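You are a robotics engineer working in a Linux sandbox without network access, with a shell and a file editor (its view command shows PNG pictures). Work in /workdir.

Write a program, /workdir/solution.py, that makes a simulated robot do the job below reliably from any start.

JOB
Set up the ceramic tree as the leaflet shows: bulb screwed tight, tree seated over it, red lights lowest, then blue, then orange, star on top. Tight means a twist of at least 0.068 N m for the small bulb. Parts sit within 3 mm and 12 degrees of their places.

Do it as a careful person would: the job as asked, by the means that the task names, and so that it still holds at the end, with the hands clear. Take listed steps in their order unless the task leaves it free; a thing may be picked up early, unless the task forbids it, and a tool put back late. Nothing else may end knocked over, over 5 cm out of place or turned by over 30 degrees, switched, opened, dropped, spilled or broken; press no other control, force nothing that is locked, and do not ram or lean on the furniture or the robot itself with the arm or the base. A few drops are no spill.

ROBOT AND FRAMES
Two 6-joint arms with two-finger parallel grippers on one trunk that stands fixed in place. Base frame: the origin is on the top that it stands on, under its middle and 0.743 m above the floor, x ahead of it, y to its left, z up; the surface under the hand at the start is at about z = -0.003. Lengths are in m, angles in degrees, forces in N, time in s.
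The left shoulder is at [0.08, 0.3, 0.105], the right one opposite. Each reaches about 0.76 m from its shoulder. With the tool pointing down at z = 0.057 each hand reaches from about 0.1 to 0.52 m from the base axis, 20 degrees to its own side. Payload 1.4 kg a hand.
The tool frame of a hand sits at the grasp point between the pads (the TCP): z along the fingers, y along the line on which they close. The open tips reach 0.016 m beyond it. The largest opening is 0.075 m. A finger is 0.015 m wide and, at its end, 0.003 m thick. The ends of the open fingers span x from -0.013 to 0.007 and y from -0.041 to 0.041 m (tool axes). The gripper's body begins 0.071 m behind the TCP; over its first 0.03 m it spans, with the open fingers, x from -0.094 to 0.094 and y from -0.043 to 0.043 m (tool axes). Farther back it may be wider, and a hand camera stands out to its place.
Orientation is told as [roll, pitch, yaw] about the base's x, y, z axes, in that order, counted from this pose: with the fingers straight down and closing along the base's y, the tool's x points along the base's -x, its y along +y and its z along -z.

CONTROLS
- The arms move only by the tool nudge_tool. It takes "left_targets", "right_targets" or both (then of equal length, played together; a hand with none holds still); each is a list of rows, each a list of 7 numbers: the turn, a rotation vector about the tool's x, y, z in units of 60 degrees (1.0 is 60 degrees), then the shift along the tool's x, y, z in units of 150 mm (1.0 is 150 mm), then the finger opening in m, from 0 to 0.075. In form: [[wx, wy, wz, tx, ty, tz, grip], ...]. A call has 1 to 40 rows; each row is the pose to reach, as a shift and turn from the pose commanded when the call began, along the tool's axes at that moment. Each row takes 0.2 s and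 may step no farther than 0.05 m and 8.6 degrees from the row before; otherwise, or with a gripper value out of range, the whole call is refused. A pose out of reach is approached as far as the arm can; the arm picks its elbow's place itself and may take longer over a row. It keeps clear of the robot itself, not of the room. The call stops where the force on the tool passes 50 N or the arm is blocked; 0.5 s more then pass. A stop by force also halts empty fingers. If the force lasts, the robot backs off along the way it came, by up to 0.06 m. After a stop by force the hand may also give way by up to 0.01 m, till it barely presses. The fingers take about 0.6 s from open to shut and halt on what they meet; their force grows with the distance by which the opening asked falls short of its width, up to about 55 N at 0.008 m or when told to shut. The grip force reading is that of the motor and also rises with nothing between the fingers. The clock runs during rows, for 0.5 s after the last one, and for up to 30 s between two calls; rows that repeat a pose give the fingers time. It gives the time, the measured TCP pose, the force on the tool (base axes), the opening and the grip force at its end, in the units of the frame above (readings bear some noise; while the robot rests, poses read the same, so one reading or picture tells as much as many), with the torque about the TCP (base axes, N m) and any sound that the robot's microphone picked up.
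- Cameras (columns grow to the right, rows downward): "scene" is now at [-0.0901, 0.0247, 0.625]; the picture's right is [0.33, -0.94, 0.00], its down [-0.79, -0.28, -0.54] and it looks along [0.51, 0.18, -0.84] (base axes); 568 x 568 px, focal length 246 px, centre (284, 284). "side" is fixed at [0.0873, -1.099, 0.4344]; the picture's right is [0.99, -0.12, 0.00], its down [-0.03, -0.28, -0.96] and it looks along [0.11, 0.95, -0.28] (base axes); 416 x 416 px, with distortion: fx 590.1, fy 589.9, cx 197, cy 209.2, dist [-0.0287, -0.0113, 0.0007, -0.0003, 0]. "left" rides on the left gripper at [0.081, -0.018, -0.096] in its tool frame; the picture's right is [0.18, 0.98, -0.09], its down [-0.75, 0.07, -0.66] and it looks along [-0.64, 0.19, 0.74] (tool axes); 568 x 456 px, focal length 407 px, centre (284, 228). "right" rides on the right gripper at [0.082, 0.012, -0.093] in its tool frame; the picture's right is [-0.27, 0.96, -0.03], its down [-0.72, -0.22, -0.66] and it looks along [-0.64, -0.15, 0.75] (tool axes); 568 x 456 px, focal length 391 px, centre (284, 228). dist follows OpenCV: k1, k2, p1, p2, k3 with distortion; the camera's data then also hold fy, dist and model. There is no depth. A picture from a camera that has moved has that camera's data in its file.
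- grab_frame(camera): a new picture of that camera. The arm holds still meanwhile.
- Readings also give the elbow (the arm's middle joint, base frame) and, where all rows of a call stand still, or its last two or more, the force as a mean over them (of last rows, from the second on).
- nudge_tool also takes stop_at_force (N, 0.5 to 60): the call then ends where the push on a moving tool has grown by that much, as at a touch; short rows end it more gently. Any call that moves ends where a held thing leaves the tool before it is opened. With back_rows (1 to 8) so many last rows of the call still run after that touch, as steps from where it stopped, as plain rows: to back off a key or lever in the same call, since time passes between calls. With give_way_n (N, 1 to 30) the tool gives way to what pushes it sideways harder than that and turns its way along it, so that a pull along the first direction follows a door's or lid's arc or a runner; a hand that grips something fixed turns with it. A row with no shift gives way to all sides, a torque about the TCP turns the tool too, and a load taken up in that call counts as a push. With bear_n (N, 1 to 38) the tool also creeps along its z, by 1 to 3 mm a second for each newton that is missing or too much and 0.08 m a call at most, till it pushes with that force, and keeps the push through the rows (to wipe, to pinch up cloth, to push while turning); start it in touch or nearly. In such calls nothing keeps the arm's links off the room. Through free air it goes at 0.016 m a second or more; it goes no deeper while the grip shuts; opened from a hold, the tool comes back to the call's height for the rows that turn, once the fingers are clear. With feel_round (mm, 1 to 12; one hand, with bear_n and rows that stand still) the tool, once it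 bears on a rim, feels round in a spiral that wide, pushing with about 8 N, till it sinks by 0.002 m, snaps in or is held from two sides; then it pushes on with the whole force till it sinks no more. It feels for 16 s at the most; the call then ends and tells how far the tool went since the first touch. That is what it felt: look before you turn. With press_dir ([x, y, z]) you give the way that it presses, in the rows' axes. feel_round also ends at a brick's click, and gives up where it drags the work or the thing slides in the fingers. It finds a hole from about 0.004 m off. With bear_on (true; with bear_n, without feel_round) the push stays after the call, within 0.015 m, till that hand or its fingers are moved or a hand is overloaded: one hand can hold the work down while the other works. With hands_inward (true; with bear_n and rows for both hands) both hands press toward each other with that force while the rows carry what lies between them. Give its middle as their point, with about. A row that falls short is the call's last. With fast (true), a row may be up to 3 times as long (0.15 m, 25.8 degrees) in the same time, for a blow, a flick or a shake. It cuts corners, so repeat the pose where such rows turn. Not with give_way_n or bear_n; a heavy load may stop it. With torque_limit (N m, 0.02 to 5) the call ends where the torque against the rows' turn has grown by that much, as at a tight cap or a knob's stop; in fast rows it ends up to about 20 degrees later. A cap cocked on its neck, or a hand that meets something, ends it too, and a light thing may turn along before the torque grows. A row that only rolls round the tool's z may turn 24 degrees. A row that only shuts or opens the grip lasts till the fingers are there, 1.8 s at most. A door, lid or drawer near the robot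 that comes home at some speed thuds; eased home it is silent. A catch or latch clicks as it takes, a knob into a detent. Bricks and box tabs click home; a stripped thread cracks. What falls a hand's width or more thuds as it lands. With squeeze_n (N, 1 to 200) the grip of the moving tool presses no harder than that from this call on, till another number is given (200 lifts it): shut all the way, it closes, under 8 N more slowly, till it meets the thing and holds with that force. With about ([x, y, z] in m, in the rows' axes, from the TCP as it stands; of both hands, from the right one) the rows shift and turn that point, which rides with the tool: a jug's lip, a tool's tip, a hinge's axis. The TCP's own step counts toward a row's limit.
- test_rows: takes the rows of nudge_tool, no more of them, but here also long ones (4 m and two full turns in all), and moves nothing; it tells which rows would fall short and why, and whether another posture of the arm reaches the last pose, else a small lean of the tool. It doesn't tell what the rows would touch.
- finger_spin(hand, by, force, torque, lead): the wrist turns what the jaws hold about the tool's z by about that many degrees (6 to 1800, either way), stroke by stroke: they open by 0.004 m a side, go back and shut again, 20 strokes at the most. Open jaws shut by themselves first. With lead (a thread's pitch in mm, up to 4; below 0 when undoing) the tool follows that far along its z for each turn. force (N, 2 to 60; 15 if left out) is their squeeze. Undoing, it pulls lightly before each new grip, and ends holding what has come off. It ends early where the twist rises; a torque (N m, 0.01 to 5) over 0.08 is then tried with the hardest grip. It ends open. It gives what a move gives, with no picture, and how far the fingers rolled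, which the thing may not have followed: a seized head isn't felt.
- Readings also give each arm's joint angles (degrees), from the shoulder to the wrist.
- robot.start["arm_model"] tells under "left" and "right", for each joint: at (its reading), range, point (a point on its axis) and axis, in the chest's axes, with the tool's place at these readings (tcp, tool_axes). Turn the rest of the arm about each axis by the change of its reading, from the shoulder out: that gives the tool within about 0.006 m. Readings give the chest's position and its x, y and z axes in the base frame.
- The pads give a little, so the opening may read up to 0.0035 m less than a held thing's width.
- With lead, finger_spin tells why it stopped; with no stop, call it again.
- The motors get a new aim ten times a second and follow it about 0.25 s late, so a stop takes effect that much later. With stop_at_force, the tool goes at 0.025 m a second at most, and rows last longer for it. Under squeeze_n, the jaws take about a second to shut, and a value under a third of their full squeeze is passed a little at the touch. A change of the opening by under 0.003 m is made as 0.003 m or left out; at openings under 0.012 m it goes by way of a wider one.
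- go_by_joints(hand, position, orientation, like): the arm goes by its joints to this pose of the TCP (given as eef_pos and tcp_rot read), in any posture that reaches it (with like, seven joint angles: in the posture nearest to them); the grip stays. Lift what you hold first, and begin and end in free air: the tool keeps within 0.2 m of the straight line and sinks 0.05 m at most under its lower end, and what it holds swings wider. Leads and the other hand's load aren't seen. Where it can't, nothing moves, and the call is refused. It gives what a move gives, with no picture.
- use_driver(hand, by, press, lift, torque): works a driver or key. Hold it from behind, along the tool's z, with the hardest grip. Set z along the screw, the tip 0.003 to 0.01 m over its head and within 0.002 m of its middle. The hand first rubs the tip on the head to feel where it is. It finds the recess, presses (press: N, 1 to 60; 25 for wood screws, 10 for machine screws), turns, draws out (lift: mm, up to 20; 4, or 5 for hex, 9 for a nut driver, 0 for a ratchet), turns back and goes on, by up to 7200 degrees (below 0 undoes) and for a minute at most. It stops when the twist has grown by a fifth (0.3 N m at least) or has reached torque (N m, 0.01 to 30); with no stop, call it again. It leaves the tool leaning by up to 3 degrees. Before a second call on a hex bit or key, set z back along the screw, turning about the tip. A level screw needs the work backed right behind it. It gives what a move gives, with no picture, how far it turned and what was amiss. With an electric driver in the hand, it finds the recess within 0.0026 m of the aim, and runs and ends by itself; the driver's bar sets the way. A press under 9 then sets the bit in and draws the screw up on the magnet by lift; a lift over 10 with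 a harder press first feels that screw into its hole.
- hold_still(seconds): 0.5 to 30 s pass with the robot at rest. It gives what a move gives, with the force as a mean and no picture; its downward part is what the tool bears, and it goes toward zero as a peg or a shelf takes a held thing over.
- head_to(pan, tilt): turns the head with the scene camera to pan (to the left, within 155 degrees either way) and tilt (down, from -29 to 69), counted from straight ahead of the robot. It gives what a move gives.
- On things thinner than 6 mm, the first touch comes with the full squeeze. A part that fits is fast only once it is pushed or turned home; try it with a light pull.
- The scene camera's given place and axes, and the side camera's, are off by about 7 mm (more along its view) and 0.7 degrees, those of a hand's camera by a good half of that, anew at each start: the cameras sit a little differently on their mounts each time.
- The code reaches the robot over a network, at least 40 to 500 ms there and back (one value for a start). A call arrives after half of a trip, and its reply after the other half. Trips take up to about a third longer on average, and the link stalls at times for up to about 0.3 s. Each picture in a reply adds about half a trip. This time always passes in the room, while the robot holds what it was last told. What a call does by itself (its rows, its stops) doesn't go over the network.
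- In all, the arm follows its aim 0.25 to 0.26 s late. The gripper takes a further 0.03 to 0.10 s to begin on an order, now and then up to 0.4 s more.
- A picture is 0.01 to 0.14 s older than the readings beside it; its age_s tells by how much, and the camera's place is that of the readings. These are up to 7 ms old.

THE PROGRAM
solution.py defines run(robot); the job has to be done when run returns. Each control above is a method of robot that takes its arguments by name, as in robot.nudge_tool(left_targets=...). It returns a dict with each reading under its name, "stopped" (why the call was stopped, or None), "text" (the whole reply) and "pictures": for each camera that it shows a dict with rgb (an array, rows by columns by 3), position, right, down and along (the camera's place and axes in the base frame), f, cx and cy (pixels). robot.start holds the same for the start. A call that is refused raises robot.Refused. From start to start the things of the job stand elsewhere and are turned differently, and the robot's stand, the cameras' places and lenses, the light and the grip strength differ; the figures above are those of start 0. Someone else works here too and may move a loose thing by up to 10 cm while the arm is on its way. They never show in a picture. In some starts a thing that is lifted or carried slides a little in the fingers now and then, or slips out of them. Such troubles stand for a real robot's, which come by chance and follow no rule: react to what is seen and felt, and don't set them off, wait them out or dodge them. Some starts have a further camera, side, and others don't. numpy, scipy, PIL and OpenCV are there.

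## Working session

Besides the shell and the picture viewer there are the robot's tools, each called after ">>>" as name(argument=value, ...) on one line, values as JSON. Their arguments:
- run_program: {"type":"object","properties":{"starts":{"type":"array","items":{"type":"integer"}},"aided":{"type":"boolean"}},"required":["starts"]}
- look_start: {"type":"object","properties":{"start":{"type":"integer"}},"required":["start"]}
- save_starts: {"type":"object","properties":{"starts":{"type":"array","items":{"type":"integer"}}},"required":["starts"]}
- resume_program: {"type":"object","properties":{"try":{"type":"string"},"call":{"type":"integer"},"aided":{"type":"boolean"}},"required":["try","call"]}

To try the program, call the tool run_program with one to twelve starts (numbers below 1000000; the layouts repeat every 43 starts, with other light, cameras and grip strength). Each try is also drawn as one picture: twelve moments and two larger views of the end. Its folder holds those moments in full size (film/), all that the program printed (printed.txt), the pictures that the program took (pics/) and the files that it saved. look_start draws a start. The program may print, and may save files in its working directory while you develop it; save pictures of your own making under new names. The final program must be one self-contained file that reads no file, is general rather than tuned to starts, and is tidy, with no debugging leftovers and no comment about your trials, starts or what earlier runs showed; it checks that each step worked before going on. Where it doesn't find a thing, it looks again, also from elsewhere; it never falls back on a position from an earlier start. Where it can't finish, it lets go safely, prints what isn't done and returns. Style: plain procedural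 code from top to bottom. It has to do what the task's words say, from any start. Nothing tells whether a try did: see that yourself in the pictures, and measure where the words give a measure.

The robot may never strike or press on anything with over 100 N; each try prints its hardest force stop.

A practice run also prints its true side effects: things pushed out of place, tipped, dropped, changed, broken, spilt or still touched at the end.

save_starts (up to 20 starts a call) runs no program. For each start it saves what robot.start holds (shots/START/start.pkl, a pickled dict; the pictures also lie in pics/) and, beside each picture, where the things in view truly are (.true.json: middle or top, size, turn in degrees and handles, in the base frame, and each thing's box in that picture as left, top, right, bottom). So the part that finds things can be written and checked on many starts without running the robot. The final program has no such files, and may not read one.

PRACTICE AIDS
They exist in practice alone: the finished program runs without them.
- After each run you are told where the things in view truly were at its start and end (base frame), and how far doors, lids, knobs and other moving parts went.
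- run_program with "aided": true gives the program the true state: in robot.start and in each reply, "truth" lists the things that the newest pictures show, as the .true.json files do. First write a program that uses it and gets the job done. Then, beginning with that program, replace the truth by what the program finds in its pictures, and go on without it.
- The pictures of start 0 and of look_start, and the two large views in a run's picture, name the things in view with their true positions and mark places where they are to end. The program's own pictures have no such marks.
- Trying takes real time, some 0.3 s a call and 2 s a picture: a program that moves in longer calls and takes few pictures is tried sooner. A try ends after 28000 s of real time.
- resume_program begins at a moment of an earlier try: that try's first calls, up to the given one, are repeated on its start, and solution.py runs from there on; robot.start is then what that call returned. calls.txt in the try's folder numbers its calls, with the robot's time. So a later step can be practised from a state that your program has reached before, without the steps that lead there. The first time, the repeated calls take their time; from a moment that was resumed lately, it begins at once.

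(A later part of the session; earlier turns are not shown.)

```bash
cd /workdir && cat src/l_skills.py
```

```text
# ---------------------------------------------------------------- taking and putting

def glide(hand, goal, free=True, pace=0.2):
    """Takes the tool slowly along a straight line."""
    now = tool_at(hand)
    move = move_size(inv(now) @ goal)
    shares = np.linspace(0, 1, int(length(move[:3]) / 0.012) + 2)[1:, None]
    way = joints_for(hand, now @ small_move(shares * move))
    if (joint_room(hand, way) < -1.5 * DEG).any():
        raise Trouble("the %s hand can't reach" % hand)
    if not follow(hand, list(way), free=free, pace=pace):
        raise Trouble("the %s hand was stopped" % hand)


def standoff(hand, T):
    """A roomy pose near T, with a free straight line between the two."""
    arm = S.arm[hand]
    ways = unit(np.r_[[UP, UP / 2 - T[:3, 2]], lathe([(0.7, 1), (1, 0.3)], count=8)])
    poses = shift(*(ways[:, None] * np.array([0, 0.008, 0.016, 0.027, 0.04])[:, None]).T) @ T
    q = joints_for(hand, poses)
    gap = clearance(hand, np.nan_to_num(q).reshape(-1, 6), all_solids(hand), max(arm.opening, arm.grip), load_of(hand))
    gap = np.where(joint_room(hand, q) > 2 * DEG, gap.reshape(q.shape[:2]), -1)
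    worth = np.minimum(gap, 0.022) - 0.03 * length((poses - T)[..., :3, 3]) - 0.03 * length((poses - T)[..., :2, 3])
    worth[1:][np.minimum.accumulate(gap[1:]) < min(gap[0, 0] - 0.0005, 0.006)] = -2
    return poses[np.unravel_index(worth.argmax(), worth.shape)]


def views_of(hand, thing):
    """Looks with a hand, and with the other one if that is watching; tells what each made of the thing."""
    return [look(eye, thing).shown[thing] for eye in (OTHER[hand], hand) if eye == hand or S.arm[eye].busy]


def confirm(hand, thing):
    """Looks, and makes sure that the pictures don't speak against the thing being where it should be."""
    if thing.on == hand and not is_holding(hand, thing):
        raise Trouble("the %s has left the fingers" % thing.kind)
    verdicts = views_of(hand, thing)
    if False in verdicts and True not in verdicts:
        raise Trouble("the %s is not seen where it was" % thing.kind)


def is_holding(hand, thing):
    return S.arm[hand].width > width_of(thing.kind, hold_on(thing)) - 0.0065


SQUEEZE = {"tree": 45, "bulb": 14}


def take(hand, thing, hold):
    """Goes down round a thing, with its eye on it, and grips it."""
    kind, width = thing.kind, width_of(thing.kind, hold)
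    planned, pads = pose_of(thing) @ hold, (0, 0, 0.011)

    def goal(lift):
        off = miss_of(planned, pose_of(thing) @ hold, pads)
        if length(off[:3]) > 0.012 or angle_between(pose_of(thing)[:3, 2], (planned @ inv(hold))[:3, 2]) > 12 * DEG:
            raise Trouble("the %s has moved" % kind)
        return shift(*off[:3] + UP * lift) @ planned

    thing.taken_from = pose_of(thing)
    set_grip(hand, width + TO_TAKE)
    travel(hand, joints_for(hand, standoff(hand, goal(0.022))))
    confirm(hand, thing)
    glide(hand, goal(0.022))
    confirm(hand, thing)
    for lift, within in [(0.008, (1.5, 1.5, 2.5)), (0, (1.3, 1.3, 1))]:
        edge_to(hand, goal(lift), pads, np.array(within), 2.5, 3)
        confirm(hand, thing)
    edge_to(hand, goal(0), pads, np.array([1.6, 1.6, 1.2]), 3, 2)
    S.log("take", kind, thing.number, "miss", miss_of(tool_at(hand), goal(0), pads) / U6)  # DEV
    if length(miss_of(tool_at(hand), goal(0), pads)[:3]) > 0.0045:
        raise Trouble("the fingers don't get round the %s" % kind)
    set_grip(hand, 0, squeeze_n=SQUEEZE.get(kind, 20))
    S.log("  width", S.arm[hand].width / MM, width / MM, "force", S.reply[hand + "_gripper_force"])  # DEV
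    if not -0.0065 < S.arm[hand].width - width < 0.003:
        set_grip(hand, width + TO_TAKE)
        raise Trouble("the fingers did not get hold of the %s" % kind)
    pinch(hand, thing)
    if kind == "tree":
        S.arm[hand].weight, start = 5.0, tool_at(hand)
        for lift in (0.018, 0.03):
            glide(hand, shift(0, 0, lift) @ start)
    lift_off(hand, LIFT[kind] - 0.03 * (kind == "tree"))
    confirm(hand, thing)


def pinch(hand, thing):
    """Notes that a thing now rides on a hand, squarely between the pads."""
    jog(thing.on)
    ride_on(thing, hand)
    pads = inv(thing.anchor) @ shift(0, 0, 0.011)
    unsettle(thing, doubt_of(np.array([0.5, 2, 0.5]), np.array([3, 2, 3]), scaled(pads, 1 / size())))
    x = with_changes()
    T = inv(tool_at(hand, x=x)) @ pose_of(thing, x)
    if abs(pads[2, 1]) < 0.7:
        assume_zero(np.c_[point_of(T, (0, 0, pads[2, 3]))[:, 1], T[:, 1, 2]], [0.25 * MM, 1.2 * DEG])
    S.arm[hand].opening = width_of(thing.kind, pads)


def jog(thing, amount=40):
    """Notes that a big thing, and what it stands on, may have been pushed a little."""
    if thing in S.things:
        unsettle(thing, amount * wobble(thing))
        jog(thing.on, amount)


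def lift_off(hand, height):
    """Straight up, then away to where there is room."""
    for share in (1, 0.6, 0.3):
        if joint_room(hand, joints_for(hand, shift(0, 0, share * height) @ tool_at(hand))) > -DEG:
            glide(hand, shift(0, 0, share * height) @ tool_at(hand), False, 0.12)
            break
    glide(hand, standoff(hand, tool_at(hand)))


def unload(hand):
    """Stops bearing a weight, or pressing down."""
    arm = S.arm[hand]
    if arm.weight:
        arm.weight = 0.0
        send(hand, [arm.joints], pace=0.15)


def let_go(hand, thing, carrier):
    width = width_of(thing.kind, hold_on(thing))
    unload(hand)
    ride_on(thing, carrier)
    set_grip(hand, width + TO_LET_GO)


def post_watch(hand, goals, points, target):
    """Brings the other hand's camera to where it sees some points while this hand works at the goals."""
    arm, other, big = S.arm[hand], OTHER[hand], target.kind == "tree"
    arm.busy = [arm.joints] + list(joints_for(hand, np.array(goals)))
    own_view = ((goals[-1] @ mount_of(hand))[:3, 3], np.full(len(points), not big))
    try:
        go_and_look(points, (0.16, 0.38), [own_view], target, steep=(10, 50), gap=0.018)
        S.arm[other].busy = [S.arm[other].joints]
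    except Trouble as e:
        S.log("no watch", e)  # DEV
        park(other)
    finally:
        arm.busy = []


def bring(hand, thing, place, steps):
    """Brings a held thing over its place and down by steps (height, allowed miss sideways), looking at each."""
    kind = thing.kind
    costs = cost_table(kind, seat_pose(place), hold_on(thing)[None], [thing], True)[list(SIDE).index(hand), 0]
    if not np.isfinite(costs.min()):
        raise Trouble("the %s can't be put there as it is held" % kind)
    spin = spins_for(kind, True)[costs.argmin()]
    lead = (0, 0, 0) if seat_pose(place)[2, 2] > 0.5 else (0, 0, MIDDLE[kind] * MM * size())

    def goal(lift):
        return shift(0, 0, lift) @ seat_pose(place) @ spin @ hold_on(thing)

    def check():
        confirm(hand, thing)
        if place.on and place.on.misses > 1:
            raise Trouble("the %s is not seen where it was" % place.on.kind)

    travel(hand, joints_for(hand, standoff(hand, goal(LIFT[kind]))))
    level_view = angle_between((goal(0) @ mount_of(hand) - seat_pose(place))[:3, 3], UP) > 48 * DEG
    if place.on and (kind == "tree" or level_view or thing.tries):
        points = lathe([(61, -20), (70, 25)], count=8) if kind == "tree" else lathe([(4, 13), (4, 23)], count=4)
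        post_watch(hand, [goal(LIFT[kind]), goal(0), goal(0.015)], carry(seat_pose(place), points * MM * size()), thing)
    check()
    glide(hand, goal(LIFT[kind]))
    check()
    for k, (lift, within) in enumerate(steps):
        allowed = np.array([within, within, max(1.5, lift / 15)])
        for attempt in range(3):
            edge_to(hand, goal(lift * MM), point_of(inv(hold_on(thing)), lead), allowed, 2.5, 3, free=k == 0)
            check()
            miss = miss_of(tool_at(hand), goal(lift * MM), point_of(inv(hold_on(thing)), lead))[:3] / MM
            S.log("  bring", kind, lift, miss, "slip", move_size(inv(thing.anchor) @ inv(hold_on(thing))) / U6, np.array(S.reply[hand + "_force"]), S.arm[hand].weight or "")  # DEV
            guided = k >= len(steps) - 2 and length(miss) < 6  # by now the place itself holds it sideways
            if length((miss / allowed)[2 * guided:]) < 1.4:
                break
            if attempt and miss[2] < -1.5 * allowed[2] or attempt == 2 and length(miss / allowed) > 2.2:
                raise Trouble("the %s does not go into its place" % kind)
    return spin


STEPS = {"tree": [(60, 3), (35, 3), (13, 1.2), (5, 1.5), (0, 2)], "bulb": [(10, 1), (4, 1.5), (0, 2)]}


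def put(hand, thing, place):
    """Puts a held thing in its place, and checks that it stays there."""
    kind = thing.kind
    steps = STEPS.get(kind, [(15, 0.8), (8, 1.3), (1.5, 1.6)]) if place.on else [(8, 3), (1.5 * (kind != "tree"), 4)]
    spin = bring(hand, thing, place, steps)
    if kind in STEPS and place.on:
        glide(hand, shift(0, 0, -0.003) @ tool_at(hand), False)
    let_go(hand, thing, place.on)
    jog(place.on)
    if kind == "tree":
        doubt = doubt_of(1.5, np.array([0.7, 0.7, 3]))
    else:
        doubt = doubt_of(np.array([0.5, 0.5, 1.5]), 4) if place.on else doubt_of(2, 5, middle_of(thing))
    set_pose(thing, place.on, place.anchor @ spin, doubt)
    thing.checked = not place.name
    views_of(hand, thing)
    lift_off(hand, 0.022)
    confirm(hand, thing)
    S.arm[OTHER[hand]].busy = []
    S.log("put", kind, move_size(inv(seat_pose(place) @ spin) @ pose_of(thing)) / U6)  # DEV


def put_aside(hand, thing):
    """Sets a held thing down on the table, without relying on how exactly it sits in the fingers."""
    spots, load, S.at_work = free_spots(thing), load_of(hand), (hand, thing)
    if not len(spots):
        raise Trouble("there is no room for the %s on the table" % thing.kind)
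    if thing.kind == "tree":
        low = hold_on(thing)
    else:
        low = shift(0, 0, max((load[:, 2] + load[:, 3]).max(), 0.024)) @ turn(1, np.pi)
    tools = shift(*(spots + UP * table_height()).T)[:, None] @ turn(2, np.arange(0, 360, 20) * DEG) @ low
    cost = work_cost(hand, tools, S.arm[hand].opening + TO_TAKE, 0.03, [thing], spots[:1])
    cost += 8 * length(spots - thing.taken_from[:3, 3])[:, None]
    cost += 40 * np.maximum(0.18 - length(spots - pose_of(the("base"))[:3, 3]), 0)[:, None]
    T = tools[np.unravel_index(cost.argmin(), cost.shape)]
    S.log("put aside", thing.kind, T[:3, 3] / MM, cost.min())  # DEV
    travel(hand, joints_for(hand, shift(0, 0, 0.03) @ T))
    glide(hand, T, False, 0.12)
    let_go(hand, thing, None)
    lift_off(hand, 0.04)
    S.at_work = None


def carry_out(move):
    hand, thing, S.inspected = move.hand, move.thing, False
    S.log("move", thing.kind, thing.number, hand, move.to.name, "cost", move.cost, "lean", round(wrap(np.arctan2(-move.hold[2, 0], move.hold[2, 2]) - np.pi) / DEG))  # DEV
    S.at_work = hand, thing
    if thing.on != hand:
        take(hand, thing, move.hold)
    put(hand, thing, move.to)
    S.at_work = None


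# ---------------------------------------------------------------- screwing the bulb in

TIGHT = 0.068  # N m
HOME, PITCH = 29.3, 2.8  # the height of the bulb's foot on the base when it is home, and its thread's pitch (mm)


def bulb_height():
    return (inv(pose_of(the("base"))) @ pose_of(the("bulb")))[2, 3] / MM / size()


def over_bulb(yaw, lift=0.0):
    """Tool poses that grip the bulb from above, on the socket's axis."""
    x, y, z = spot_on(the("base"), (0, 0, np.clip(bulb_height(), HOME, 37) + MIDDLE["bulb"]))
    return shift(x, y, z + 0.008 + lift) @ turn(2, yaw) @ turn(1, np.pi)


def best_swing():
    """The hand, and the falling yaws of its tool, for the longest free stroke round the bulb."""
    yaws, best = np.arange(360, -150, -7.5) * DEG, (0, None, None)
    for hand in SIDE:
        cost = work_cost(hand, over_bulb(yaws), 0.038, 0.025, [the("bulb")], marks_of(the("base")))
        for first, count in itertools.product(range(48), range(5, 22)):
            worth = count / (2 + cost[first:first + count].max())
            if worth > best[0]:
                best = worth, hand, yaws[first:first + count]
    if not best[0]:
        raise Trouble("no hand has room to turn the bulb")
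    return best[1:]


def twist_on(hand, count):
    return np.mean([note(S.robot.hold_still(seconds=0.5))[hand + "_ft_torque"][2] for _ in range(count)])


def screw_in():
    """Turns the bulb stroke by stroke with a light grip that slips on it, then harder, till the twist is enough.

    The hand presses down meanwhile, so that the base stays where it is."""
    bulb, base = the("bulb"), the("base")
    hand, yaws = best_swing()
    S.at_work = hand, bulb
    opening = 2 * GIRTH["bulb"] * MM * size() + 0.013

    def swing(angles, press=0.0):
        S.arm[hand].weight = -press
        if not follow(hand, list(joints_for(hand, over_bulb(angles, -0.002 * bool(press)))), free=not press, still=2):
            raise Trouble("the hand was stopped while it turned")

    def release():
        unload(hand)
        set_grip(hand, opening)

    set_grip(hand, opening)
    travel(hand, joints_for(hand, standoff(hand, over_bulb(yaws[0], 0.025))))
    confirm(hand, bulb)
    glide(hand, over_bulb(yaws[0], 0.025))
    confirm(hand, bulb)
    glide(hand, over_bulb(yaws[0]))
    swing(yaws[:4])
    idle = twist_on(hand, 8)  # what the wrist's own friction shows as
    swing(yaws[3::-1])
    squeeze, turned, hard = 6.0, 0.0, False
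    for _ in range(40):
        confirm(hand, bulb)
        to_go = (bulb_height() - HOME) / PITCH * 360
        stroke = yaws[:5 if hard else int(np.clip(to_go + 40, 60, 150) / 7.5) + 1]
        edge_to(hand, over_bulb(yaws[0]), (0, 0, 0.008), np.array([1, 1, 2]), 2, 3)
        set_grip(hand, 0, squeeze_n=squeeze)
        swing(stroke, min(0.7 * squeeze, 15))
        twist = twist_on(hand, 2) - idle
        if twist > 0.04 or hard:
            twist = twist_on(hand, 8) - idle
        S.log("   ", np.array(S.reply[hand + "_force"]), miss_of(tool_at(hand), over_bulb(stroke[-1]), (0, 0, 0)) / U6)  # DEV
        release()
        jog(base, 400)
        unsettle(bulb, doubt_of(np.array([0.2, 0.2, 1]), 1))
        confirm(hand, bulb)
        turned += stroke[0] - stroke[-1]
        S.log("stroke", round(turned / DEG), "squeeze", squeeze, "twist", twist, "idle", idle, "height", bulb_height())  # DEV
        if twist > TIGHT + 0.05 and bulb_height() < HOME + 3:
            S.tight = True
            break
        if twist > TIGHT + 0.05:  # it binds before it is down: back out and start the thread anew
            set_grip(hand, 0, squeeze_n=squeeze + 8)
            swing(stroke[::-1], 5.0)
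            release()
        else:
            swing(stroke[::-1])
        hard = twist > 0.04
        squeeze = min(1.4 * max(squeeze, 8), 28) if hard else 6 + 4 * (to_go < 250) + 3 * (turned > 1200 * DEG)
    if not S.tight:
        raise Trouble("the bulb does not get tight")
    base.sure = False  # it may have turned with the bulb
    lift_off(hand, 0.03)
    S.at_work = None
```

```bash
cd /workdir && cat src/i_look.py src/d_plan.py
```

```text
# ---------------------------------------------------------------- getting about and looking with the hands

def solids_of(thing):
    T, s = pose_of(thing), size() * MM
    if thing.kind == "board":
        return [box(T @ shift(0, 0, BOARD[2] * s / 2), BOARD * (s, s, s / 2))]
    if thing.kind == "base":
        return [cone(spot_on(thing, (0, 0, z)), height * s, r0 * s, r1 * s)
                for z, height, r0, r1 in [(0, 14, 62, 60), (14, 16, 53, 46), (30, 13, 11, 11)]
                ] + [box(T @ shift(0, 0, 34 * s), (22 * s, 22 * s, 5 * s))]
    if thing.kind == "tree":
        cups = [cone(spot_on(thing, (x, y, z - 12)), 12 * s, 8 * s, 8 * s) for x, y, z in sum(CUPS.values(), [])]
        return cups + [cone(spot_on(thing, (0, 0, z0)), (z1 - z0) * s, r0 * s, r1 * s)
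                       for z0, z1, r0, r1 in BRANCHES + [(163, 187, 10.4, 10.4)]]
    if thing.kind == "star":
        return [box(T @ shift(0, 0, 40.5 * s), (22 * s, 6 * s, 21 * s)), rod(T[:3, 3], spot_on(thing, (0, 0, 20)), 5 * s)]
    rods = [(6, 20, 6.8), (29, 36, 11.1), (40, 47, 6.8)] if thing.kind == "bulb" else [(2, 36, 2.6), (15, 27, 6.2)]
    return [rod(spot_on(thing, (0, 0, z0)), spot_on(thing, (0, 0, z1)), r * s) for z0, z1, r in rods]


def things_solids(without=()):
    return [solid for thing in S.things if thing not in without for solid in solids_of(thing)]


def room_solids(hand, postures=()):
    """The rest of the robot, the leaflet, the wall behind it and the other things on the table, made a bit bigger.

    Unless its postures are given, the other arm counts as parked if it isn't busy."""
    solids = robot_solids(hand, postures or S.arm[OTHER[hand]].busy or [parked(OTHER[hand])])
    solids += [rod(foot, foot + UP * 0.22, 0.055) for foot in S.bottles]
    if S.leaflet is not None:
        solids += [box(S.leaflet @ CARD @ shift(0.04, 0, 0.15), (0.052, 0.225, 0.165)),
                   box(S.leaflet @ shift(0.1, 0, 0), (0.11, 0.225, 0.03)),
                   box(S.leaflet @ shift(0.39, 0, 0), (0.2, 1.5, 1.5))]
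    return solids


def all_solids(hand, postures=()):
    return room_solids(hand, postures) + things_solids(riders(hand))


def balls_of(kind, T):
    """Balls round a thing that has the pose T."""
    along = {"tree": [(25, 25), (65, 55), (110, 48), (150, 20)], "star": [(3, 3), (14, 6), (38.5, 23)],
             "bulb": [(6.5, 6.6), (15, 7), (31, 11.1), (44, 9)]}.get(kind, [(2.4, 2.4), (17, 6.5), (25, 6), (34, 4.5)])
    balls = [(0, 0, z, r) for z, r in along]
    if kind == "tree":
        balls += [(*at, 14) for at in lathe([(62, 14)], count=16)] + [(*at, 14) for at in lathe([(36, 14)], count=8)]
    balls = np.array(balls) * MM * size()
    return np.c_[carry(T, balls[:, :3]), balls[:, 3]]


def load_of(hand):
    for thing in riders(hand):
        return balls_of(thing.kind, inv(tool_at(hand)) @ pose_of(thing))


def travel(hand, goal):
    """Takes the arm to a posture, round whatever is in the way; the other arm, if it is idle, goes aside first."""
    arm = S.arm[hand]
    if not joint_room(hand, goal) > -2 * DEG:
        raise Trouble("the %s hand can't reach" % hand)
    if not S.arm[OTHER[hand]].busy and not is_parked(OTHER[hand]):
        arm.busy = [arm.joints]
        try:
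            park(OTHER[hand])
        finally:
            arm.busy = []
    solids = all_solids(hand, [S.arm[OTHER[hand]].joints])
    way = find_way(hand, arm.joints, goal, solids, max(arm.opening, arm.grip), load_of(hand))
    if not follow(hand, way[1:], pace=0.4 if arm.weight else 0.6 if riders(hand) else 0.9, still=2):
        raise Trouble("the %s arm was stopped on its way" % hand)


def is_parked(hand):
    return np.abs(S.arm[hand].joints - parked(hand)).max() < 5 * DEG


def park(hand):
    if not is_parked(hand):
        travel(hand, parked(hand))


def set_grip(hand, opening, **options):
    S.arm[hand].grip = opening
    return note(S.robot.nudge_tool(**{hand + "_targets": [[0, 0, 0, 0, 0, 0, opening]]}, **options))


def in_sight(hand, tools, points, opening, solids):
    """For each pose of the tool, which of the points its camera would see."""
    view, cameras = S.arm[hand].view, tools @ mount_of(hand)
    local = carry(inv(cameras), points)
    uv = pixels(view, local)
    fingers = cv2.dilate(covered(view, [(hand_shape(opening), inv(mount_of(hand)), 0)]), disc(3))
    seen = in_picture(view, uv, 12) & (local[..., 2] > 0.06) & (sample(fingers, np.clip(uv, -9, 999)) == 0)
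    i, j = np.nonzero(seen)
    line = points[j, None] + (cameras[i, :3, 3] - points[j])[:, None] * np.geomspace(0.04, 0.8, 9)[:, None]
    for solid in solids:
        near = length(np.cross(unit(line[:, -1] - line[:, 0]), solid[1] - line[:, 0])) < solid[2]
        hidden = distance_to(solid, line[near].reshape(-1, 3)).reshape(-1, 9).min(1, initial=1) < 0
        seen[i[near][hidden], j[near][hidden]] = False
    return seen


def screens(hand, target):
    """The solids that may come between a hand's camera and a thing."""
    other, solids = S.arm[OTHER[hand]], things_solids([target] + riders(hand))
    if other.busy:
        solids += [rod(at, at, r) for at, r in zip(*robot_balls(OTHER[hand], other.busy[-1], other.opening))]
    return solids


def facing(ahead):
    """Turns that take the z axis to these directions."""
    return turn(2, heading(ahead)) @ turn(1, np.arccos(unit(ahead)[..., 2]))


def vantage(hand, points, distances, earlier=(), target=None, steep=(40, 85), gap=0.03):
    """The posture that shows the points best, and its worth.

    earlier lists views as (camera's place, which points it showed); a new direction is worth more than an old one."""
    arm, count, draw = S.arm[hand], 4000, S.random.uniform
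    wanted = 0.3 ** sum((shown for _, shown in earlier), np.zeros(len(points)))
    aims = points[S.random.choice(len(points), (count, 2), p=wanted / wanted.sum())].mean(1)
    ahead = (turn(2, draw(0, 2 * np.pi, count)) @ turn(1, draw(*steep, count) * DEG))[:, :3, 0]
    in_camera = facing(rays(arm.view, np.c_[draw(200, 370, count), draw(90, 230, count)]))
    cameras = (shift(*(aims - ahead * draw(*distances, (count, 1))).T) @ facing(ahead)
               @ turn(2, draw(0, 2 * np.pi, count)) @ inv(in_camera))
    q = joints_for(hand, cameras @ inv(mount_of(hand)))
    q = q[joint_room(hand, q) > 6 * DEG][:600]
    if len(q):
        q = q[clearance(hand, q, all_solids(hand), arm.opening, load_of(hand), far=gap) >= gap]
    if not len(q):
        return None, 0.0
    tools = tool_at(hand, q)
    eyes = (tools @ mount_of(hand))[:, None, :3, 3]
    worth = in_sight(hand, tools, points, arm.opening, screens(hand, target)) * wanted
    for eye, shown in earlier:
        worth *= np.where(shown, np.minimum(1.3 * np.sin(angle_between(eyes - points, eye - points)), 1), 1)
    worth = (worth * np.minimum(1.4 * distances[0] / length(eyes - points), 1) ** 2).mean(1)
    worth /= 1 + 0.4 * length((q - arm.joints) * REACH)
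    return q[worth.argmax()], worth.max()


def wobble(thing):
    """How far a thing may have moved since it was last seen, without anything being amiss."""
    if thing.on in SIDE:
        pads = hold_on(thing) @ shift(0, 0, 0.009)
        return doubt_of(np.array([0.1, 0.01, 0.1]), np.array([0.05, 0.3, 0.05]), scaled(pads, 1 / size()))
    if thing.kind in LANDMARKS:
        return doubt_of(np.array([0.08, 0.08, 0.005]), np.array([0.003, 0.003, 0.1]))
    return doubt_of(np.array([0.1, 0.1, 0.1]), 0.35, middle_of(thing))


def look(hand, target=None):
    """Takes a picture with a hand's camera and brings up to date all that it shows."""
    arm = S.arm[hand]
    view = arm.view = take_picture(hand)

    def order(thing):
        return thing.kind not in LANDMARKS, angle_between(as_seen(view, pose_of(thing))[:3, 3], (0, -0.2, 1))

    def track_all(things, amounts):
        return {thing: track(view, thing, [amount * wobble(thing) for amount in amounts(thing)]) for thing in things}

    unsure = [thing for thing in S.things if not thing.sure]
    things = [thing for thing in sorted(S.things, key=order) if thing not in unsure and thing.on not in unsure]
    view.shown = track_all(things, lambda thing: (1, 300, 2500)[:2 + (thing is target or thing.kind in LANDMARKS)])
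    around = [thing for thing in things if thing.on != hand and view.shown[thing] is not None]
    if len(around) > 1 and not any(view.shown[thing] for thing in around):  # the camera itself may be elsewhere
        before = S.x.copy(), S.P.copy()
        S.P[arm.drift, arm.drift] += DEG ** 2
        again = track_all(around, lambda thing: [1])
        S.log("relocate", list(again.values()))  # DEV
        if list(again.values()).count(True) > 1:
            view.shown.update(again)
        else:
            S.x, S.P = before
    for thing in things:
        if view.shown[thing] is False and thing.fit.worth > -0.17:
            view.shown[thing] = None
        thing.misses = 0 if view.shown[thing] else thing.misses + (view.shown[thing] is False)
    return view


def go_and_look(points, distances, earlier, target=None, hands=SIDE, **options):
    """Moves the empty hand that sees the points best and looks; adds the view to the list of earlier ones."""
    for attempts_left in (2, 1, 0):
        offers = {hand: vantage(hand, points, distances, earlier, target, **options) for hand in hands if not riders(hand)}
        hand = max(offers, key=lambda name: offers[name][1])
        try:
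            if offers[hand][1] <= 0:
                raise Trouble("no place to look from")
            travel(hand, offers[hand][0])
            break
        except Trouble:
            if not attempts_left:
                raise
            distances = distances[0], 1.25 * distances[1]
    shown = in_sight(hand, tool_at(hand)[None], points, S.arm[hand].opening, screens(hand, target))[0]
    earlier.append((camera_at(hand)[:3, 3], shown))
    return look(hand, target)

# ---------------------------------------------------------------- keeping clear
# The arm is a set of balls; the room is a list of rods, boxes and upright cones.

def row_of_balls(a, b, radius, count):
    return np.c_[np.linspace(a, b, count), np.full(count, radius)]


def wrapped(balls):
    """One convex shape round some balls."""
    return [part(np.concatenate([lathe([(0, -r), (r, -r / 2), (r, r / 2), (0, r)], at, 6) for *at, r in balls / MM]),
                 "dark", 0)]


ARM_BALLS = {
    1: row_of_balls((0, 0, 0.11), (0, 0, 0.264), 0.052, 4),
    2: np.r_[row_of_balls((-0.06, 0, 0.05), (-0.06, 0, 0.2), 0.04, 5), [(-0.06, 0, 0.245, 0.05)]],
    3: np.array([(0, 0, 0.035, 0.04), (-0.065, 0, 0.074, 0.046), (-0.05, 0, 0.04, 0.036)]),
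    5: np.r_[row_of_balls((0, 0, -0.005), (0, 0, 0.065), 0.039, 4), [(-0.035, 0, 0.068, 0.027)],
             [(x, y, 0.094, 0.022) for x in (-0.039, -0.013, 0.013, 0.039) for y in (-0.03, 0, 0.03)]],
}
ARM_SHAPES = {k: wrapped(balls) for k, balls in ARM_BALLS.items()}
# One finger as balls in mm: x, distance from the pad, z, radius.
FINGER_BALLS = MM * np.array([
    (5, 1.5, 14, 2.2), (1.5, 1.5, 14, 2.2), (-2, 1.5, 14, 2.2), (4.5, 2, 9, 2.8), (-1, 2, 9, 2.8), (-6.5, 2, 9, 2.8),
    (4, 2.7, 3, 3.5), (-4, 2.7, 3, 3.5), (-11, 2.7, 3, 3.5), (3, 3.7, -4, 4.7), (-7, 3.7, -4, 4.7),
    (-16, 3.7, -4, 4.7), (2, 5, -13, 6.5), (-10, 5, -13, 6.5), (-22, 5, -13, 6.5), (1, 7, -24, 9),
    (-15, 7, -24, 9), (-30, 7, -24, 9), (-2, 9.5, -38, 12), (-24, 9.5, -38, 12), (-44, 9.5, -38, 12),
    (-4, 12, -55, 16), (-32, 12, -55, 16), (-62, 12, -53, 17), (-84, 12, -59, 18)])


def camera_balls(hand):
    case = point_of(mount_of(hand), (0, 0, -0.015))
    return np.r_[row_of_balls((0, case[1] / 3, -0.12), case, 0.015, 5)[:-1], [(*case, 0.027)]]


def hand_balls(hand, opening):
    """Balls for the fingers, the camera and its stalk, in the tool's frame."""
    finger = FINGER_BALLS + (0, opening / 2, 0, 0)
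    balls = np.r_[finger, finger * (1, -1, 1, 1), camera_balls(hand)]
    balls[:, 3] += 0.02 * length(balls[:, [0, 2]] - (0, 0.014))  # the farther from the tips, the less exactly it goes
    return balls


def robot_balls(hand, q, opening, load=None):
    """Centres (..., n, 3) and radii of the balls of an arm and of what it holds."""
    frames = links(hand, q)
    groups = [(frames[k], balls) for k, balls in ARM_BALLS.items()] + [(frames[6], hand_balls(hand, opening))]
    if load is not None:
        groups.append((frames[6], load))
    return (np.concatenate([carry(T, balls[:, :3]) for T, balls in groups], -2),
            np.concatenate([balls[:, 3] for _, balls in groups]))


def rod(a, b, radius):
    a, b = np.asarray(a, float), np.asarray(b, float)
    return "rod", (a + b) / 2, np.linalg.norm(b - a) / 2 + radius, (a, b, radius)


def box(T, half):
    return "box", T[:3, 3], np.linalg.norm(half), (inv(T), np.asarray(half, float))


def cone(foot, height, r_low, r_high):
    return "cone", foot + UP * height / 2, np.hypot(height / 2, max(r_low, r_high)), (foot, height, r_low, r_high)


def distance_to(solid, p):
    kind, _, _, size = solid
    if kind == "rod":
        a, b, radius = size
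        t = np.clip((p - a) @ (b - a) / ((b - a) @ (b - a) + 1e-12), 0, 1)
        return np.linalg.norm(p - a - t[:, None] * (b - a), axis=1) - radius
    if kind == "box":
        out = np.abs(carry(size[0], p)) - size[1]
        return np.linalg.norm(np.maximum(out, 0), axis=1) + np.minimum(out.max(1), 0)
    foot, height, r_low, r_high = size
    r, z = np.hypot(p[:, 0] - foot[0], p[:, 1] - foot[1]) - r_low, p[:, 2] - foot[2]
    dr = r_high - r_low
    t = np.clip((r * dr + z * height) / (dr * dr + height * height), 0, 1)
    side = np.hypot(r - t * dr, z - t * height)
    top, bottom = np.hypot(np.maximum(r - dr, 0), z - height), np.hypot(np.maximum(r, 0), z)
    inside = (z > 0) & (z < height) & (r < dr * z / height)
    return np.minimum(side, np.minimum(top, bottom)) * np.where(inside, -1, 1)


def gap_at(points, solids):
    return np.min([distance_to(solid, np.atleast_2d(points)) for solid in solids], axis=0)


def clearance(hand, q, solids, opening, load=None, tip_slack=0.0, far=0.03):
    """The least gap (up to far) between the arm at each posture and the solids or the table.

    tip_slack is added to the gap between the fingertips and the table."""
    centres, radii = robot_balls(hand, np.atleast_2d(q), opening, load)
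    count = len(centres)
    p, r = centres.reshape(-1, 3), np.tile(radii, count)
    gap = p[:, 2] - table_height() - r
    gap = np.minimum(gap + np.where((r < 0.004) & (gap > 0), tip_slack, 0), far)
    for solid in solids:
        middle, reach = solid[1], solid[2] + far
        near = np.flatnonzero(np.abs(p[:, 2] - middle[2]) < reach + r)
        near = near[((p[near] - middle) ** 2).sum(1) < (reach + r[near]) ** 2]
        if len(near):
            gap[near] = np.minimum(gap[near], distance_to(solid, p[near]) - r[near])
    own = len(ARM_BALLS[1]) + len(ARM_BALLS[2]) + len(ARM_BALLS[3])
    upper_arm = centres[:, :1] + (centres[:, 1:2] - centres[:, :1]) * np.arange(-2, 3)[:, None]
    trunk = np.concatenate([upper_arm, np.broadcast_to(shoulder(hand) - UP * 0.065, (count, 1, 3))], 1)
    between = (length(centres[:, own:, None] - trunk[:, None]) - ([0.057] + [0.052] * 5)).min(2) - radii[own:]
    return np.minimum(gap.reshape(count, -1).min(1), between.min(1))


def parked(hand):
    return np.array([25 * SIDE[hand], -40, 100, 50, 0, 0]) * DEG


def robot_solids(hand, postures):
    """The parts of the robot that this arm has to keep clear of, with the other arm in these postures."""
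    other = OTHER[hand]
    solids = [cone(-0.02 * UP, 0.125, 0.064, 0.058), rod((0.012, 0, 0.07), (-0.14, 0, 0.62), 0.042),
              rod((-0.11, 0, 0.62), (-0.11, 0, 0.66), 0.09), cone(shoulder(other) * (1, 1, 0), 0.1, 0.046, 0.05)]
    solids += [box(shift(0.06, shoulder(side)[1], 0), (0.045, 0.109, 0.033)) for side in SIDE]
    for q in postures:
        frames = links(other, q)
        for k, a, b, radius in [(1, (0, 0, 0), (0, 0, 0.264), 0.065), (2, (-0.05, 0, 0.03), (-0.06, 0, 0.245), 0.06),
                                (3, (-0.06, 0, 0.07), (0, 0, 0.06), 0.06), (5, (0, 0, 0), (0, 0, 0.1), 0.085),
                                (6, (0, -0.035, -0.005), (0, 0.035, -0.005), 0.04),
                                (6, (0, 0, -0.115), (0.09, 0, -0.11), 0.05)]:
            solids.append(rod(point_of(frames[k], a), point_of(frames[k], b), radius))
        for tree in set(riders(other)) & set(all_of("tree")):
            solids.append(rod(*carry(frames[6] @ inv(hold_on(tree)), [(0, 0, 0.02), (0, 0, 0.07)]), 0.085))
    return solids


REACH = np.array([0.45, 0.45, 0.4, 0.27, 0.2, 0.14])  # how far the hand goes for a radian of each joint


def between_postures(a, b, step):
    count = int(np.ceil(np.linalg.norm((b - a) * REACH) / step)) + 1
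    return np.linspace(a, b, max(count, 2))


def effort(a, b):
    return length((a - b) * (REACH + 0.15))


def find_way(hand, start, goal, solids, opening, load=None, margin=0.016):
    """A list of postures from start to goal along which the arm keeps clear; ways grow from both ends till they meet."""
    ends = clearance(hand, np.array([start, goal]), solids, opening, load)

    def is_free(a, b):
        for step in (0.06, 0.012):
            q = between_postures(a, b, step)
            need = np.full(len(q), margin)
            for end, gap in zip((start, goal), ends):
                need = np.minimum(need, gap - 0.002 + 0.15 * length((q - end) * REACH))
            if (clearance(hand, q, solids, opening, load) < need).any():
                return False
        return True

    def extend(ways, via):
        for way in ways[:1] + sorted(ways[1:], key=lambda way: effort(way[-1], via))[:2]:
            if is_free(way[-1], via):
                ways.append(way + [via])
                return ways[-1]

    def shortened(way):
        skip = next((k for k in range(len(way) - 1, 1, -1) if is_free(way[0], way[k])), 1)
        return way[:1] + shortened(way[skip:]) if way else []

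    if is_free(start, goal):
        return [start, goal]
    from_start, from_goal = [[start]], [[goal]]
    for spread in (0.12, 0.25, 0.45, 0.7) * 3:
        share = S.random.uniform(-0.2, 1.2, (150, 1)) + S.random.normal(0, spread / 2, (150, 6))
        vias = start + np.clip(share, 0, 1) * (goal - start) + S.random.normal(0, spread * 0.5, (150, 6))
        vias[:, 1:3] -= S.random.uniform(0, spread * 1.5, (150, 2))
        vias = vias[joint_room(hand, vias) > 2 * DEG]
        vias = vias[clearance(hand, vias, solids, opening, load) > margin + 0.006] if len(vias) else vias
        for via in sorted(vias[:30], key=lambda via: effort(start, via) + effort(via, goal)):
            there, back = extend(from_start, via), extend(from_goal, via)
            if there and back:
                return shortened(there + back[-2::-1])
    raise Trouble("no free way for the %s arm" % hand)
```

```bash
cd /workdir && cat src/k_grasp.py src/g_move.py; cat why2.py
```

```text
# ---------------------------------------------------------------- choosing how to hold a thing and where to take it
# A hold is the tool's pose in the thing's frame. Costs are in rough units; inf means that it can't be done.

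LIFT = {"tree": 0.07, "star": 0.022, "bulb": 0.024, **dict.fromkeys(LIGHTS, 0.022)}  # how far it goes straight up
LENGTH = {"bulb": GLASS[-1][1], **dict.fromkeys(LIGHTS, HEAD[-1][1])}
TO_TAKE, TO_LET_GO = 0.010, 0.006  # how much wider than a thing the fingers open
STAR_SPAN = 44.1  # between its two side points
EXTRA_MOVE, AWKWARD = 2.5, 12


def width_of(kind, hold):
    if kind == "star" and abs(hold[0, 1]) > 0.7:
        return STAR_SPAN * MM * size()
    return (LENGTH[kind] if kind in LENGTH and abs(hold[2, 1]) > 0.7 else 2 * GIRTH[kind]) * MM * size()


def holds_for(kind):
    """Holds across a thing, with each lean of the tool, and end to end, with their costs."""
    spots = {  # height on the thing, turn about it, x and z of the point between the pads, cost
        "tree": [(176, spin, 0, 5, 0) for spin in range(0, 90, 10)], "bulb": [(32, 0, 0, 8, 0), (32, 0, 0, 11, 0.5)],
        "star": [(41, 0, 0, 7, 0), (46, 0, 0, 10, 0.4), (45.7, 90, 1, 11.5, 3)],
    }.get(kind, [(21, 0, 1, 10, 0), (23, 0, 1, 11.5, 0.3), (25, 0, 1, 12.5, 1.2), (20, 0, -1, 12.5, 0.4), (20, 0, 3, 12.5, 0.4)])
    holds, costs = [], []
    for (height, spin, x, z, cost), lean in itertools.product(spots, range(-130, 131, 10)):
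        holds.append(shift(0, 0, height * MM * size()) @ turn(2, spin * DEG) @ turn(1, np.pi + lean * DEG)
                     @ shift(-x * MM, 0, -z * MM))
        end_on = np.exp(-((lean - 38) / 14) ** 2) * (kind in LENGTH)  # the camera would look along its axis
        costs.append(cost + 1.5 * end_on + 0.004 * abs(lean) + 2 * (kind == "bulb" and lean != 0))
    for (x, z, cost), way in itertools.product([(0, 11, 3), (3, 12, 3.5), (-1, 13, 3.7)] * (kind in LENGTH), (1, -1)):
        holds.append(shift(0, 0, LENGTH[kind] * MM * size() / 2) @ turn(0, way * np.pi / 2)
                     @ shift(-x * MM, 0, -z * MM))
        costs.append(cost)
    return np.array(holds), np.array(costs)


def spins_for(kind, giving):
    """The turns about its own axis that make no difference to a thing."""
    step = {"star": (180, 90), "tree": (90, 90)}.get(kind, (15, 7.5))[giving]
    return turn(2, np.arange(0, 360, step) * DEG)


def work_cost(hand, tools, opening, lift, without, sights):
    """What it costs to go down to, and up from, each pose of the tool, while seeing some points."""
    shape, tools = tools.shape[:-2], tools.reshape(-1, 4, 4)
    raised = shift(0, 0, np.array([0, 0.5, 1]) * lift)[:, None] @ tools
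    q = joints_for(hand, raised)
    room = joint_room(hand, q).min(0)
    cost = np.where(room > DEG, 1.5 * np.clip(1 - room / (14 * DEG), 0, 1) ** 2 + 3 * (room < 4 * DEG), np.inf)
    things = things_solids(without)
    for level, solids in [(0, things), (2, things), (1, things), (1, room_solids(hand))]:
        left = np.flatnonzero(np.isfinite(cost))
        if len(left):
            gap = clearance(hand, q[level, left], solids, opening, tip_slack=0.007, far=0.01) / MM
            brushing = (gap < 1.2) * (AWKWARD + 2 * (1.2 - gap))
            cost[left] += np.where(gap > -5, (np.maximum(9 - gap, 0) / 5.5) ** 2 + brushing, np.inf)
    left = np.flatnonzero(np.isfinite(cost))
    if len(left):
        cost[left] += 1 - in_sight(hand, raised[2, left], sights, opening, things).mean(1)
    return cost.reshape(shape)


def cost_table(kind, T, holds, without, giving):
    """The cost of taking a thing from the pose T, or of giving it up there, by hand, hold and spin."""
    tools = T @ spins_for(kind, giving) @ holds[:, None]
    heights = (165, 187) if kind == "tree" else (13, 16) if giving else (13, 1.5 * MIDDLE[kind])
    sights = carry(T, lathe([(4, z) for z in heights], count=3) * MM * size())
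    openings = np.array([width_of(kind, hold) for hold in holds]) + (TO_LET_GO if giving else TO_TAKE)
    table = np.zeros((2,) + tools.shape[:2])
    for (k, hand), opening in itertools.product(enumerate(SIDE), set(openings)):
        table[k, openings == opening] = work_cost(hand, tools[openings == opening], opening, LIFT[kind], without, sights)
    return table


def seat_pose(seat):
    return footing(seat, S.x)


def seats_for(kind):
    """The places where things of this kind belong."""
    if kind in ("bulb", "tree"):
        on, places = the("base"), [(0, 0, 29.5 if kind == "tree" else 36)]
    else:
        on, places = the("tree"), [(x, y, z - STEM[-1][1]) for x, y, z in CUPS.get(kind, [(0, 0, 187)])]
    return [Record(name=(kind, k), on=on, anchor=shift(*np.array(place) * MM)) for k, place in enumerate(places)]


def free_spots(thing):
    """Places on the table where there is room for a thing."""
    spots = GRID[::3, ::3].reshape(-1, 3)
    spots = spots[(spots[:, 0] > 0.14) & (length(spots) < 0.5) & (length((spots - pose_of(thing)[:3, 3])[:, :2]) < 0.35)]
    solids = things_solids([thing]) + room_solids("left") + room_solids("right")
    return spots[gap_at(spots + UP * (table_height() + 0.01), solids) > (0.09 if thing.kind == "tree" else 0.05)]


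def stops_for(thing):
    """Places where a thing can be put down in order to take it anew: holes of the board, free spots on the table."""
    kind, board, stops = thing.kind, the("board"), []
    for x, y, z in {"tree": [], "bulb": [BULB_HOLE], "star": HOLES + [STAR_HOLE]}.get(kind, HOLES):
        if gap_at(spot_on(board, (x, y, z + 10)), things_solids([thing, board])) > 0.016:
            stops.append(Record(name=None, on=board, anchor=shift(x * MM, y * MM, (z - STEM[-1][1]) * MM)))
    lying = shift(0, 0, GIRTH[kind] * MM * size()) @ turn(0, np.pi / 2) @ shift(0, 0, -MIDDLE[kind] * MM)
    for x, y, _ in S.random.permutation(free_spots(thing))[:24]:
        T = shift(x, y, 0) @ turn(2, S.random.uniform(0, 2 * np.pi))
        stops.append(Record(name=None, on=None, anchor=T if kind == "tree" else T @ lying))
    return stops


def hold_on(thing):
    return inv(pose_of(thing)) @ tool_at(thing.on)


def plan_moves(thing, seats, stops=()):
    """For each seat, the first move on the cheapest way there, by up to two stops."""
    kind = thing.kind
    holds, hold_costs = holds_for(kind)
    if thing.on in SIDE:
        holds, hold_costs = np.r_[holds, [hold_on(thing)]], np.r_[hold_costs, 0]
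        taking = np.full((2, len(holds), 1), np.inf)
        taking[list(SIDE).index(thing.on), -1] = 0
    else:
        taking = cost_table(kind, pose_of(thing), holds, [thing], False)
        taking += S.random.uniform(0, 0.5 * thing.tries, taking.shape[:2] + (1,))
    places = list(seats) + list(stops)
    giving = np.array([cost_table(kind, seat_pose(place), holds, [thing], bool(place.name)).min(2) for place in places])
    first = (taking.min(2) + hold_costs + giving).reshape(len(places), -1)
    step = (giving[:, None] + giving + hold_costs).min((2, 3)) + EXTRA_MOVE
    step[:len(seats)] = np.inf
    np.fill_diagonal(step, 0)
    total = first.min(1)[:, None] + (step[:, :, None] + step).min(1)
    moves = []
    for goal in range(len(seats)):
        place = total[:, goal].argmin()
        hand, hold = divmod(first[place].argmin(), len(holds))
        moves.append(Record(thing=thing, cost=total[place, goal], hand=list(SIDE)[hand], to=places[place],
                            hold=spins_for(kind, False)[taking[hand, hold].argmin()] @ holds[hold], seat=seats[goal]))
    return moves


def share_out(things, seats):
    """Straight moves that give each thing a seat of its own as cheaply as can be, the cheapest first."""
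    moves = [plan_moves(thing, seats) for thing in things]
    costs = np.array([[min(move.cost, 7 + 0.001 * min(move.cost, 99)) for move in row] for row in moves])
    chosen = [moves[i][j] for i, j in zip(*linear_sum_assignment(costs))]
    return sorted(chosen, key=lambda move: min(move.cost, 7) + 2 * move.thing.tries)


def taking_cost(thing, without=()):
    holds, hold_costs = holds_for(thing.kind)
    return (cost_table(thing.kind, pose_of(thing), holds, [thing, *without], False).min((0, 2)) + hold_costs).min()


def apart(a, b):
    """The level distance between two poses."""
    return length((a - b)[:2, 3])


def move_aside(thing, other, distance):
    """The cheapest move that takes a thing this far from another one."""
    stops = [stop for stop in stops_for(thing) if apart(seat_pose(stop), pose_of(other)) > distance
             and apart(seat_pose(stop), pose_of(the("base"))) > 0.15]
    moves = plan_moves(thing, stops) if stops else []
    return min(moves, key=lambda move: move.cost + EXTRA_MOVE * (move.to.on is None), default=Record(cost=np.inf))


def next_move(things, seats):
    """The next move toward filling the seats; where none is good, one that makes room."""
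    moves = []
    for move in share_out(things, seats):
        if move.cost > 4.5:
            move = plan_moves(move.thing, [move.seat], stops_for(move.thing))[0]
        if move.cost < AWKWARD:
            return move
        moves.append(move)
    for thing in things if things[0].on not in SIDE else ():
        reach = {other: 0.2 if other.kind == "tree" else 0.08 for other in all_of(*ORDER)
                 if other is not thing and other.on in (None, the("board"))}
        near = sorted((other for other in reach if apart(pose_of(other), pose_of(thing)) < reach[other]),
                      key=lambda other: apart(pose_of(other), pose_of(thing)) / reach[other])
        if taking_cost(thing, near) < taking_cost(thing) - EXTRA_MOVE:
            for other in near:
                move = move_aside(other, thing, reach[other])
                if move.cost < AWKWARD:
                    return move
    return min(moves, key=lambda move: move.cost)


def move_for_tree():
    """Seats the tree, but first takes away what would then be hard to get at under its branches."""
    tree, seat = the("tree"), seats_for("tree")[0]
    near = [thing for thing in all_of("star", *LIGHTS) if apart(pose_of(thing), seat_pose(seat)) < 0.15]
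    if tree.on is None:
        before, tree.on, tree.anchor = tree.anchor, seat.on, seat.anchor
        hemmed_in = [thing for thing in near if taking_cost(thing) > 3]
        tree.on, tree.anchor = None, before
        for thing in hemmed_in:
            move = move_aside(thing, seat.on, 0.15)
            if move.cost < AWKWARD:
                return move
    return next_move([tree], [seat])


# ---------------------------------------------------------------- moving
# A joint stops short of its aim because of friction. That lag is learnt and added to each aim.

STIFFNESS = np.array([80, 85, 52, 10, 10, 10])  # N m for a radian


def friction(hand, q):
    loads = np.abs(joint_loads(q, S.arm[hand].weight))
    return ((0.27, 0.3, 0.3, 0.45, 0.55, 0.55) + (0, 0.1, 0.09, 0.35, 0.7, 0) * loads) * DEG


def droop(hand, q):
    """How far the joints give under the weight that the hand holds."""
    return S.arm[hand].weight * levers(q) / STIFFNESS


def pull_of(hand):
    """How far each joint is short of where it would be without friction."""
    arm = S.arm[hand]
    return told_joints(hand, arm.aim) + droop(hand, arm.joints) - arm.joints


def told_joints(hand, T):
    return plain_joints(shift(*shoulder(hand)), T)


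def told_pose(hand, q):
    return plain_links(shift(*shoulder(hand)), q)[-1]


def note(reply):
    S.reply = reply
    for hand in SIDE:
        note_joints(hand, reply)
    return reply


def reset_aim(hand):
    """Makes the arm's aim known again, after a call that ended early or moved by itself."""
    T = told_pose(hand, S.arm[hand].joints)
    angles = Rotation.from_matrix(T[:3, :3] * (-1, 1, -1)).as_euler("xyz", degrees=True)
    S.arm[hand].aim = T
    try:
        note(S.robot.go_by_joints(hand=hand, position=T[:3, 3].tolist(), orientation=angles.tolist()))
    except S.robot.Refused as e:
        print("REFUSED", e)  # DEV


def send(hand, aims, still=1, pace=1.0, **options):
    """Runs the arm's aim through these joint angles. False if the call ended early."""
    arm = S.arm[hand]
    poses = []
    for a, b in zip([told_joints(hand, arm.aim)] + list(aims), aims):
        for count in range(1, 200):
            T = told_pose(hand, np.linspace(a, b, count + 1))
            steps = move_size(inv(T[:-1]) @ T[1:])
            if length(steps[:, :3]).max() < 0.045 * pace and length(steps[:, 3:]).max() < 8 * DEG * pace ** 0.5:
                break
        poses += list(T[1:])
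    poses += poses[-1:] * still
    for first in range(0, len(poses), 20):
        rows = move_size(inv(arm.aim) @ np.array(poses[first:first + 20]))
        rows = np.c_[rows[:, 3:] / (60 * DEG), rows[:, :3] / 0.15, np.full(len(rows), arm.grip)]
        reply = note(S.robot.nudge_tool(**{hand + "_targets": rows.tolist()}, **options))
        arm.aim = poses[first:first + 20][-1]
        if reply["stopped"] or "out of reach" in reply["text"]:
            reset_aim(hand)
            return False
    return True


def follow(hand, way, lead=1.0, free=True, **options):
    """Takes the joints along a list of postures, with each aim ahead by the joint's lag."""
    arm, six = S.arm[hand], np.arange(6)
    start, ahead, ways, aims = arm.joints, 0.8 * pull_of(hand), np.zeros(6), []
    if np.abs(way[-1] - start).max() > 10 * DEG:
        arm.lag = arm.usual_lag.copy()
    for a, b in zip([start] + list(way), way):
        moving = np.abs(b - a) > 0.015 * DEG
        ways = np.where(moving, np.sign(b - a), ways)
        lag = ways * arm.lag[(ways > 0).astype(int), six] * friction(hand, b) * lead
        turned_back = np.abs((lag - ahead) * moving).max() > 0.5 * DEG
        ahead = np.where(moving, lag, ahead)
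        aims += [q + ahead - droop(hand, q) for q in ([a, b] if turned_back else [b])]
    done = send(hand, aims, **options)
    if done and free:
        if arm.weight:
            give = levers(arm.joints) / STIFFNESS * (np.abs(arm.joints - start) > 0.3 * DEG)
            arm.weight = np.clip(arm.weight + give @ (ahead - pull_of(hand)) / (give @ give + 2e-5), 1, 12)
        lag = pull_of(hand) * ways / friction(hand, arm.joints)
        for j in np.flatnonzero(ways):
            k, went = int(ways[j] > 0), (arm.joints[j] - start[j]) * ways[j]
            if went < 0.06 * DEG:
                arm.lag[k, j] = np.clip(lag[j] + 0.05, arm.lag[k, j], 3)
            elif moving[j]:
                arm.lag[k, j] += 0.5 * (np.clip(lag[j], -0.5, 3) - arm.lag[k, j])
                arm.usual_lag[k, j] += 0.15 * (np.clip(lag[j], 0, 2.2) - arm.usual_lag[k, j])
    return done


JOINT_SETS = np.array(list(itertools.product((0, 1), repeat=6)), float)[1:]


def miss_of(T, goal, point):
    """How far a point of the tool, and the tool's turn, are from those at the goal (base axes)."""
    turned = Rotation.from_matrix(goal[:3, :3] @ np.swapaxes(T[..., :3, :3], -1, -2)).as_rotvec()
    return np.concatenate([point_of(goal, point) - point_of(T, point), turned], -1)


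def edge_to(hand, goal, point, within, degrees=1.5, tries=5, free=True):
    """Brings a point of the tool to within (x, y, z) mm of its place, using the joints that do so most surely."""
    arm, allowed = S.arm[hand], np.r_[np.ones(3) * within * MM, np.ones(3) * degrees * DEG]
    for attempt in range(tries + 1):
        misses = miss_of(tool_at(hand, arm.joints + 1e-5 * np.eye(7, 6, -1)), goal, point) / allowed
        if length(misses[0]) < 1 or attempt == tries:
            return length(misses[0]) < 1.5
        J = (misses[0] - misses[1:]).T / 1e-5
        used = J * JOINT_SETS[:, None]
        steps = np.linalg.solve(np.swapaxes(used, 1, 2) @ used + np.eye(6) / (12 * DEG) ** 2,
                                (misses[0] @ used)[..., None])[..., 0]
        going_on = pull_of(hand) * np.sign(steps) > 0.4 * friction(hand, arm.joints)
        scatter = np.where(going_on, 0.1, 0.16) * DEG * JOINT_SETS
        best = (((misses[0] - steps @ J.T) ** 2).sum(1) + scatter ** 2 @ (J ** 2).sum(0)
                + 1e6 * (joint_room(hand, arm.joints + steps) < min(joint_room(hand, arm.joints), 0))).argmin()
        if not follow(hand, [arm.joints + steps[best]], np.where(going_on[best], 1, 0.9), free, pace=0.4):
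            return False

from cmp import *
import collections
load(sorted(glob.glob(f'runs/{sys.argv[1]}/snap*'))[-1]); kind=sys.argv[2]
t=still_to_do(kind)[0][0]
print('tilt',angle_between(pose_of(t)[:3,2],UP)/DEG,'foot',pose_of(t)[:3,3]/MM,'in board',point_of(inv(pose_of(the('board'))),pose_of(t)[:3,3])/MM/size())
holds,hc=holds_for(kind); tools=(pose_of(t)@spins_for(kind,False)@holds[:,None]); op=width_of(kind,holds[0])+TO_TAKE
for h in SIDE:
    q=joints_for(h,shift(0,0,np.array([0,.5,1])*LIFT[kind])[:,None]@tools.reshape(-1,4,4)); ok=np.flatnonzero(joint_room(h,q).min(0)>2.5*DEG)
    rows=[]
    g0=clearance(h,q[0,ok],[],op,tip_slack=.007)/MM
    c,r=robot_balls(h,q[0,ok],op); tab=((c[...,2]-table_height()-r).min(1))/MM
    gt={x.kind+str(x.number):clearance(h,q[0,ok],solids_of(x),op,tip_slack=.007)/MM for x in S.things if x is not t}
    gr=clearance(h,q[1,ok],room_solids(h),op,tip_slack=.007)/MM
    G=np.min(list(gt.values())+[gr],0)
    for k in np.argsort(-G)[:12]:
        i,j=divmod(ok[k],24); print(h,'spot',i//27,'lean',(i%27)*10-130,'spin',j*15,'self/table %.1f table %.1f room %.1f'%(g0[k],tab[k],gr[k]),{n:round(float(g[k]),1) for n,g in gt.items() if g[k]<g0[k]-.01 and g[k]<5},(q[0,ok[k]]/DEG).round())
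```

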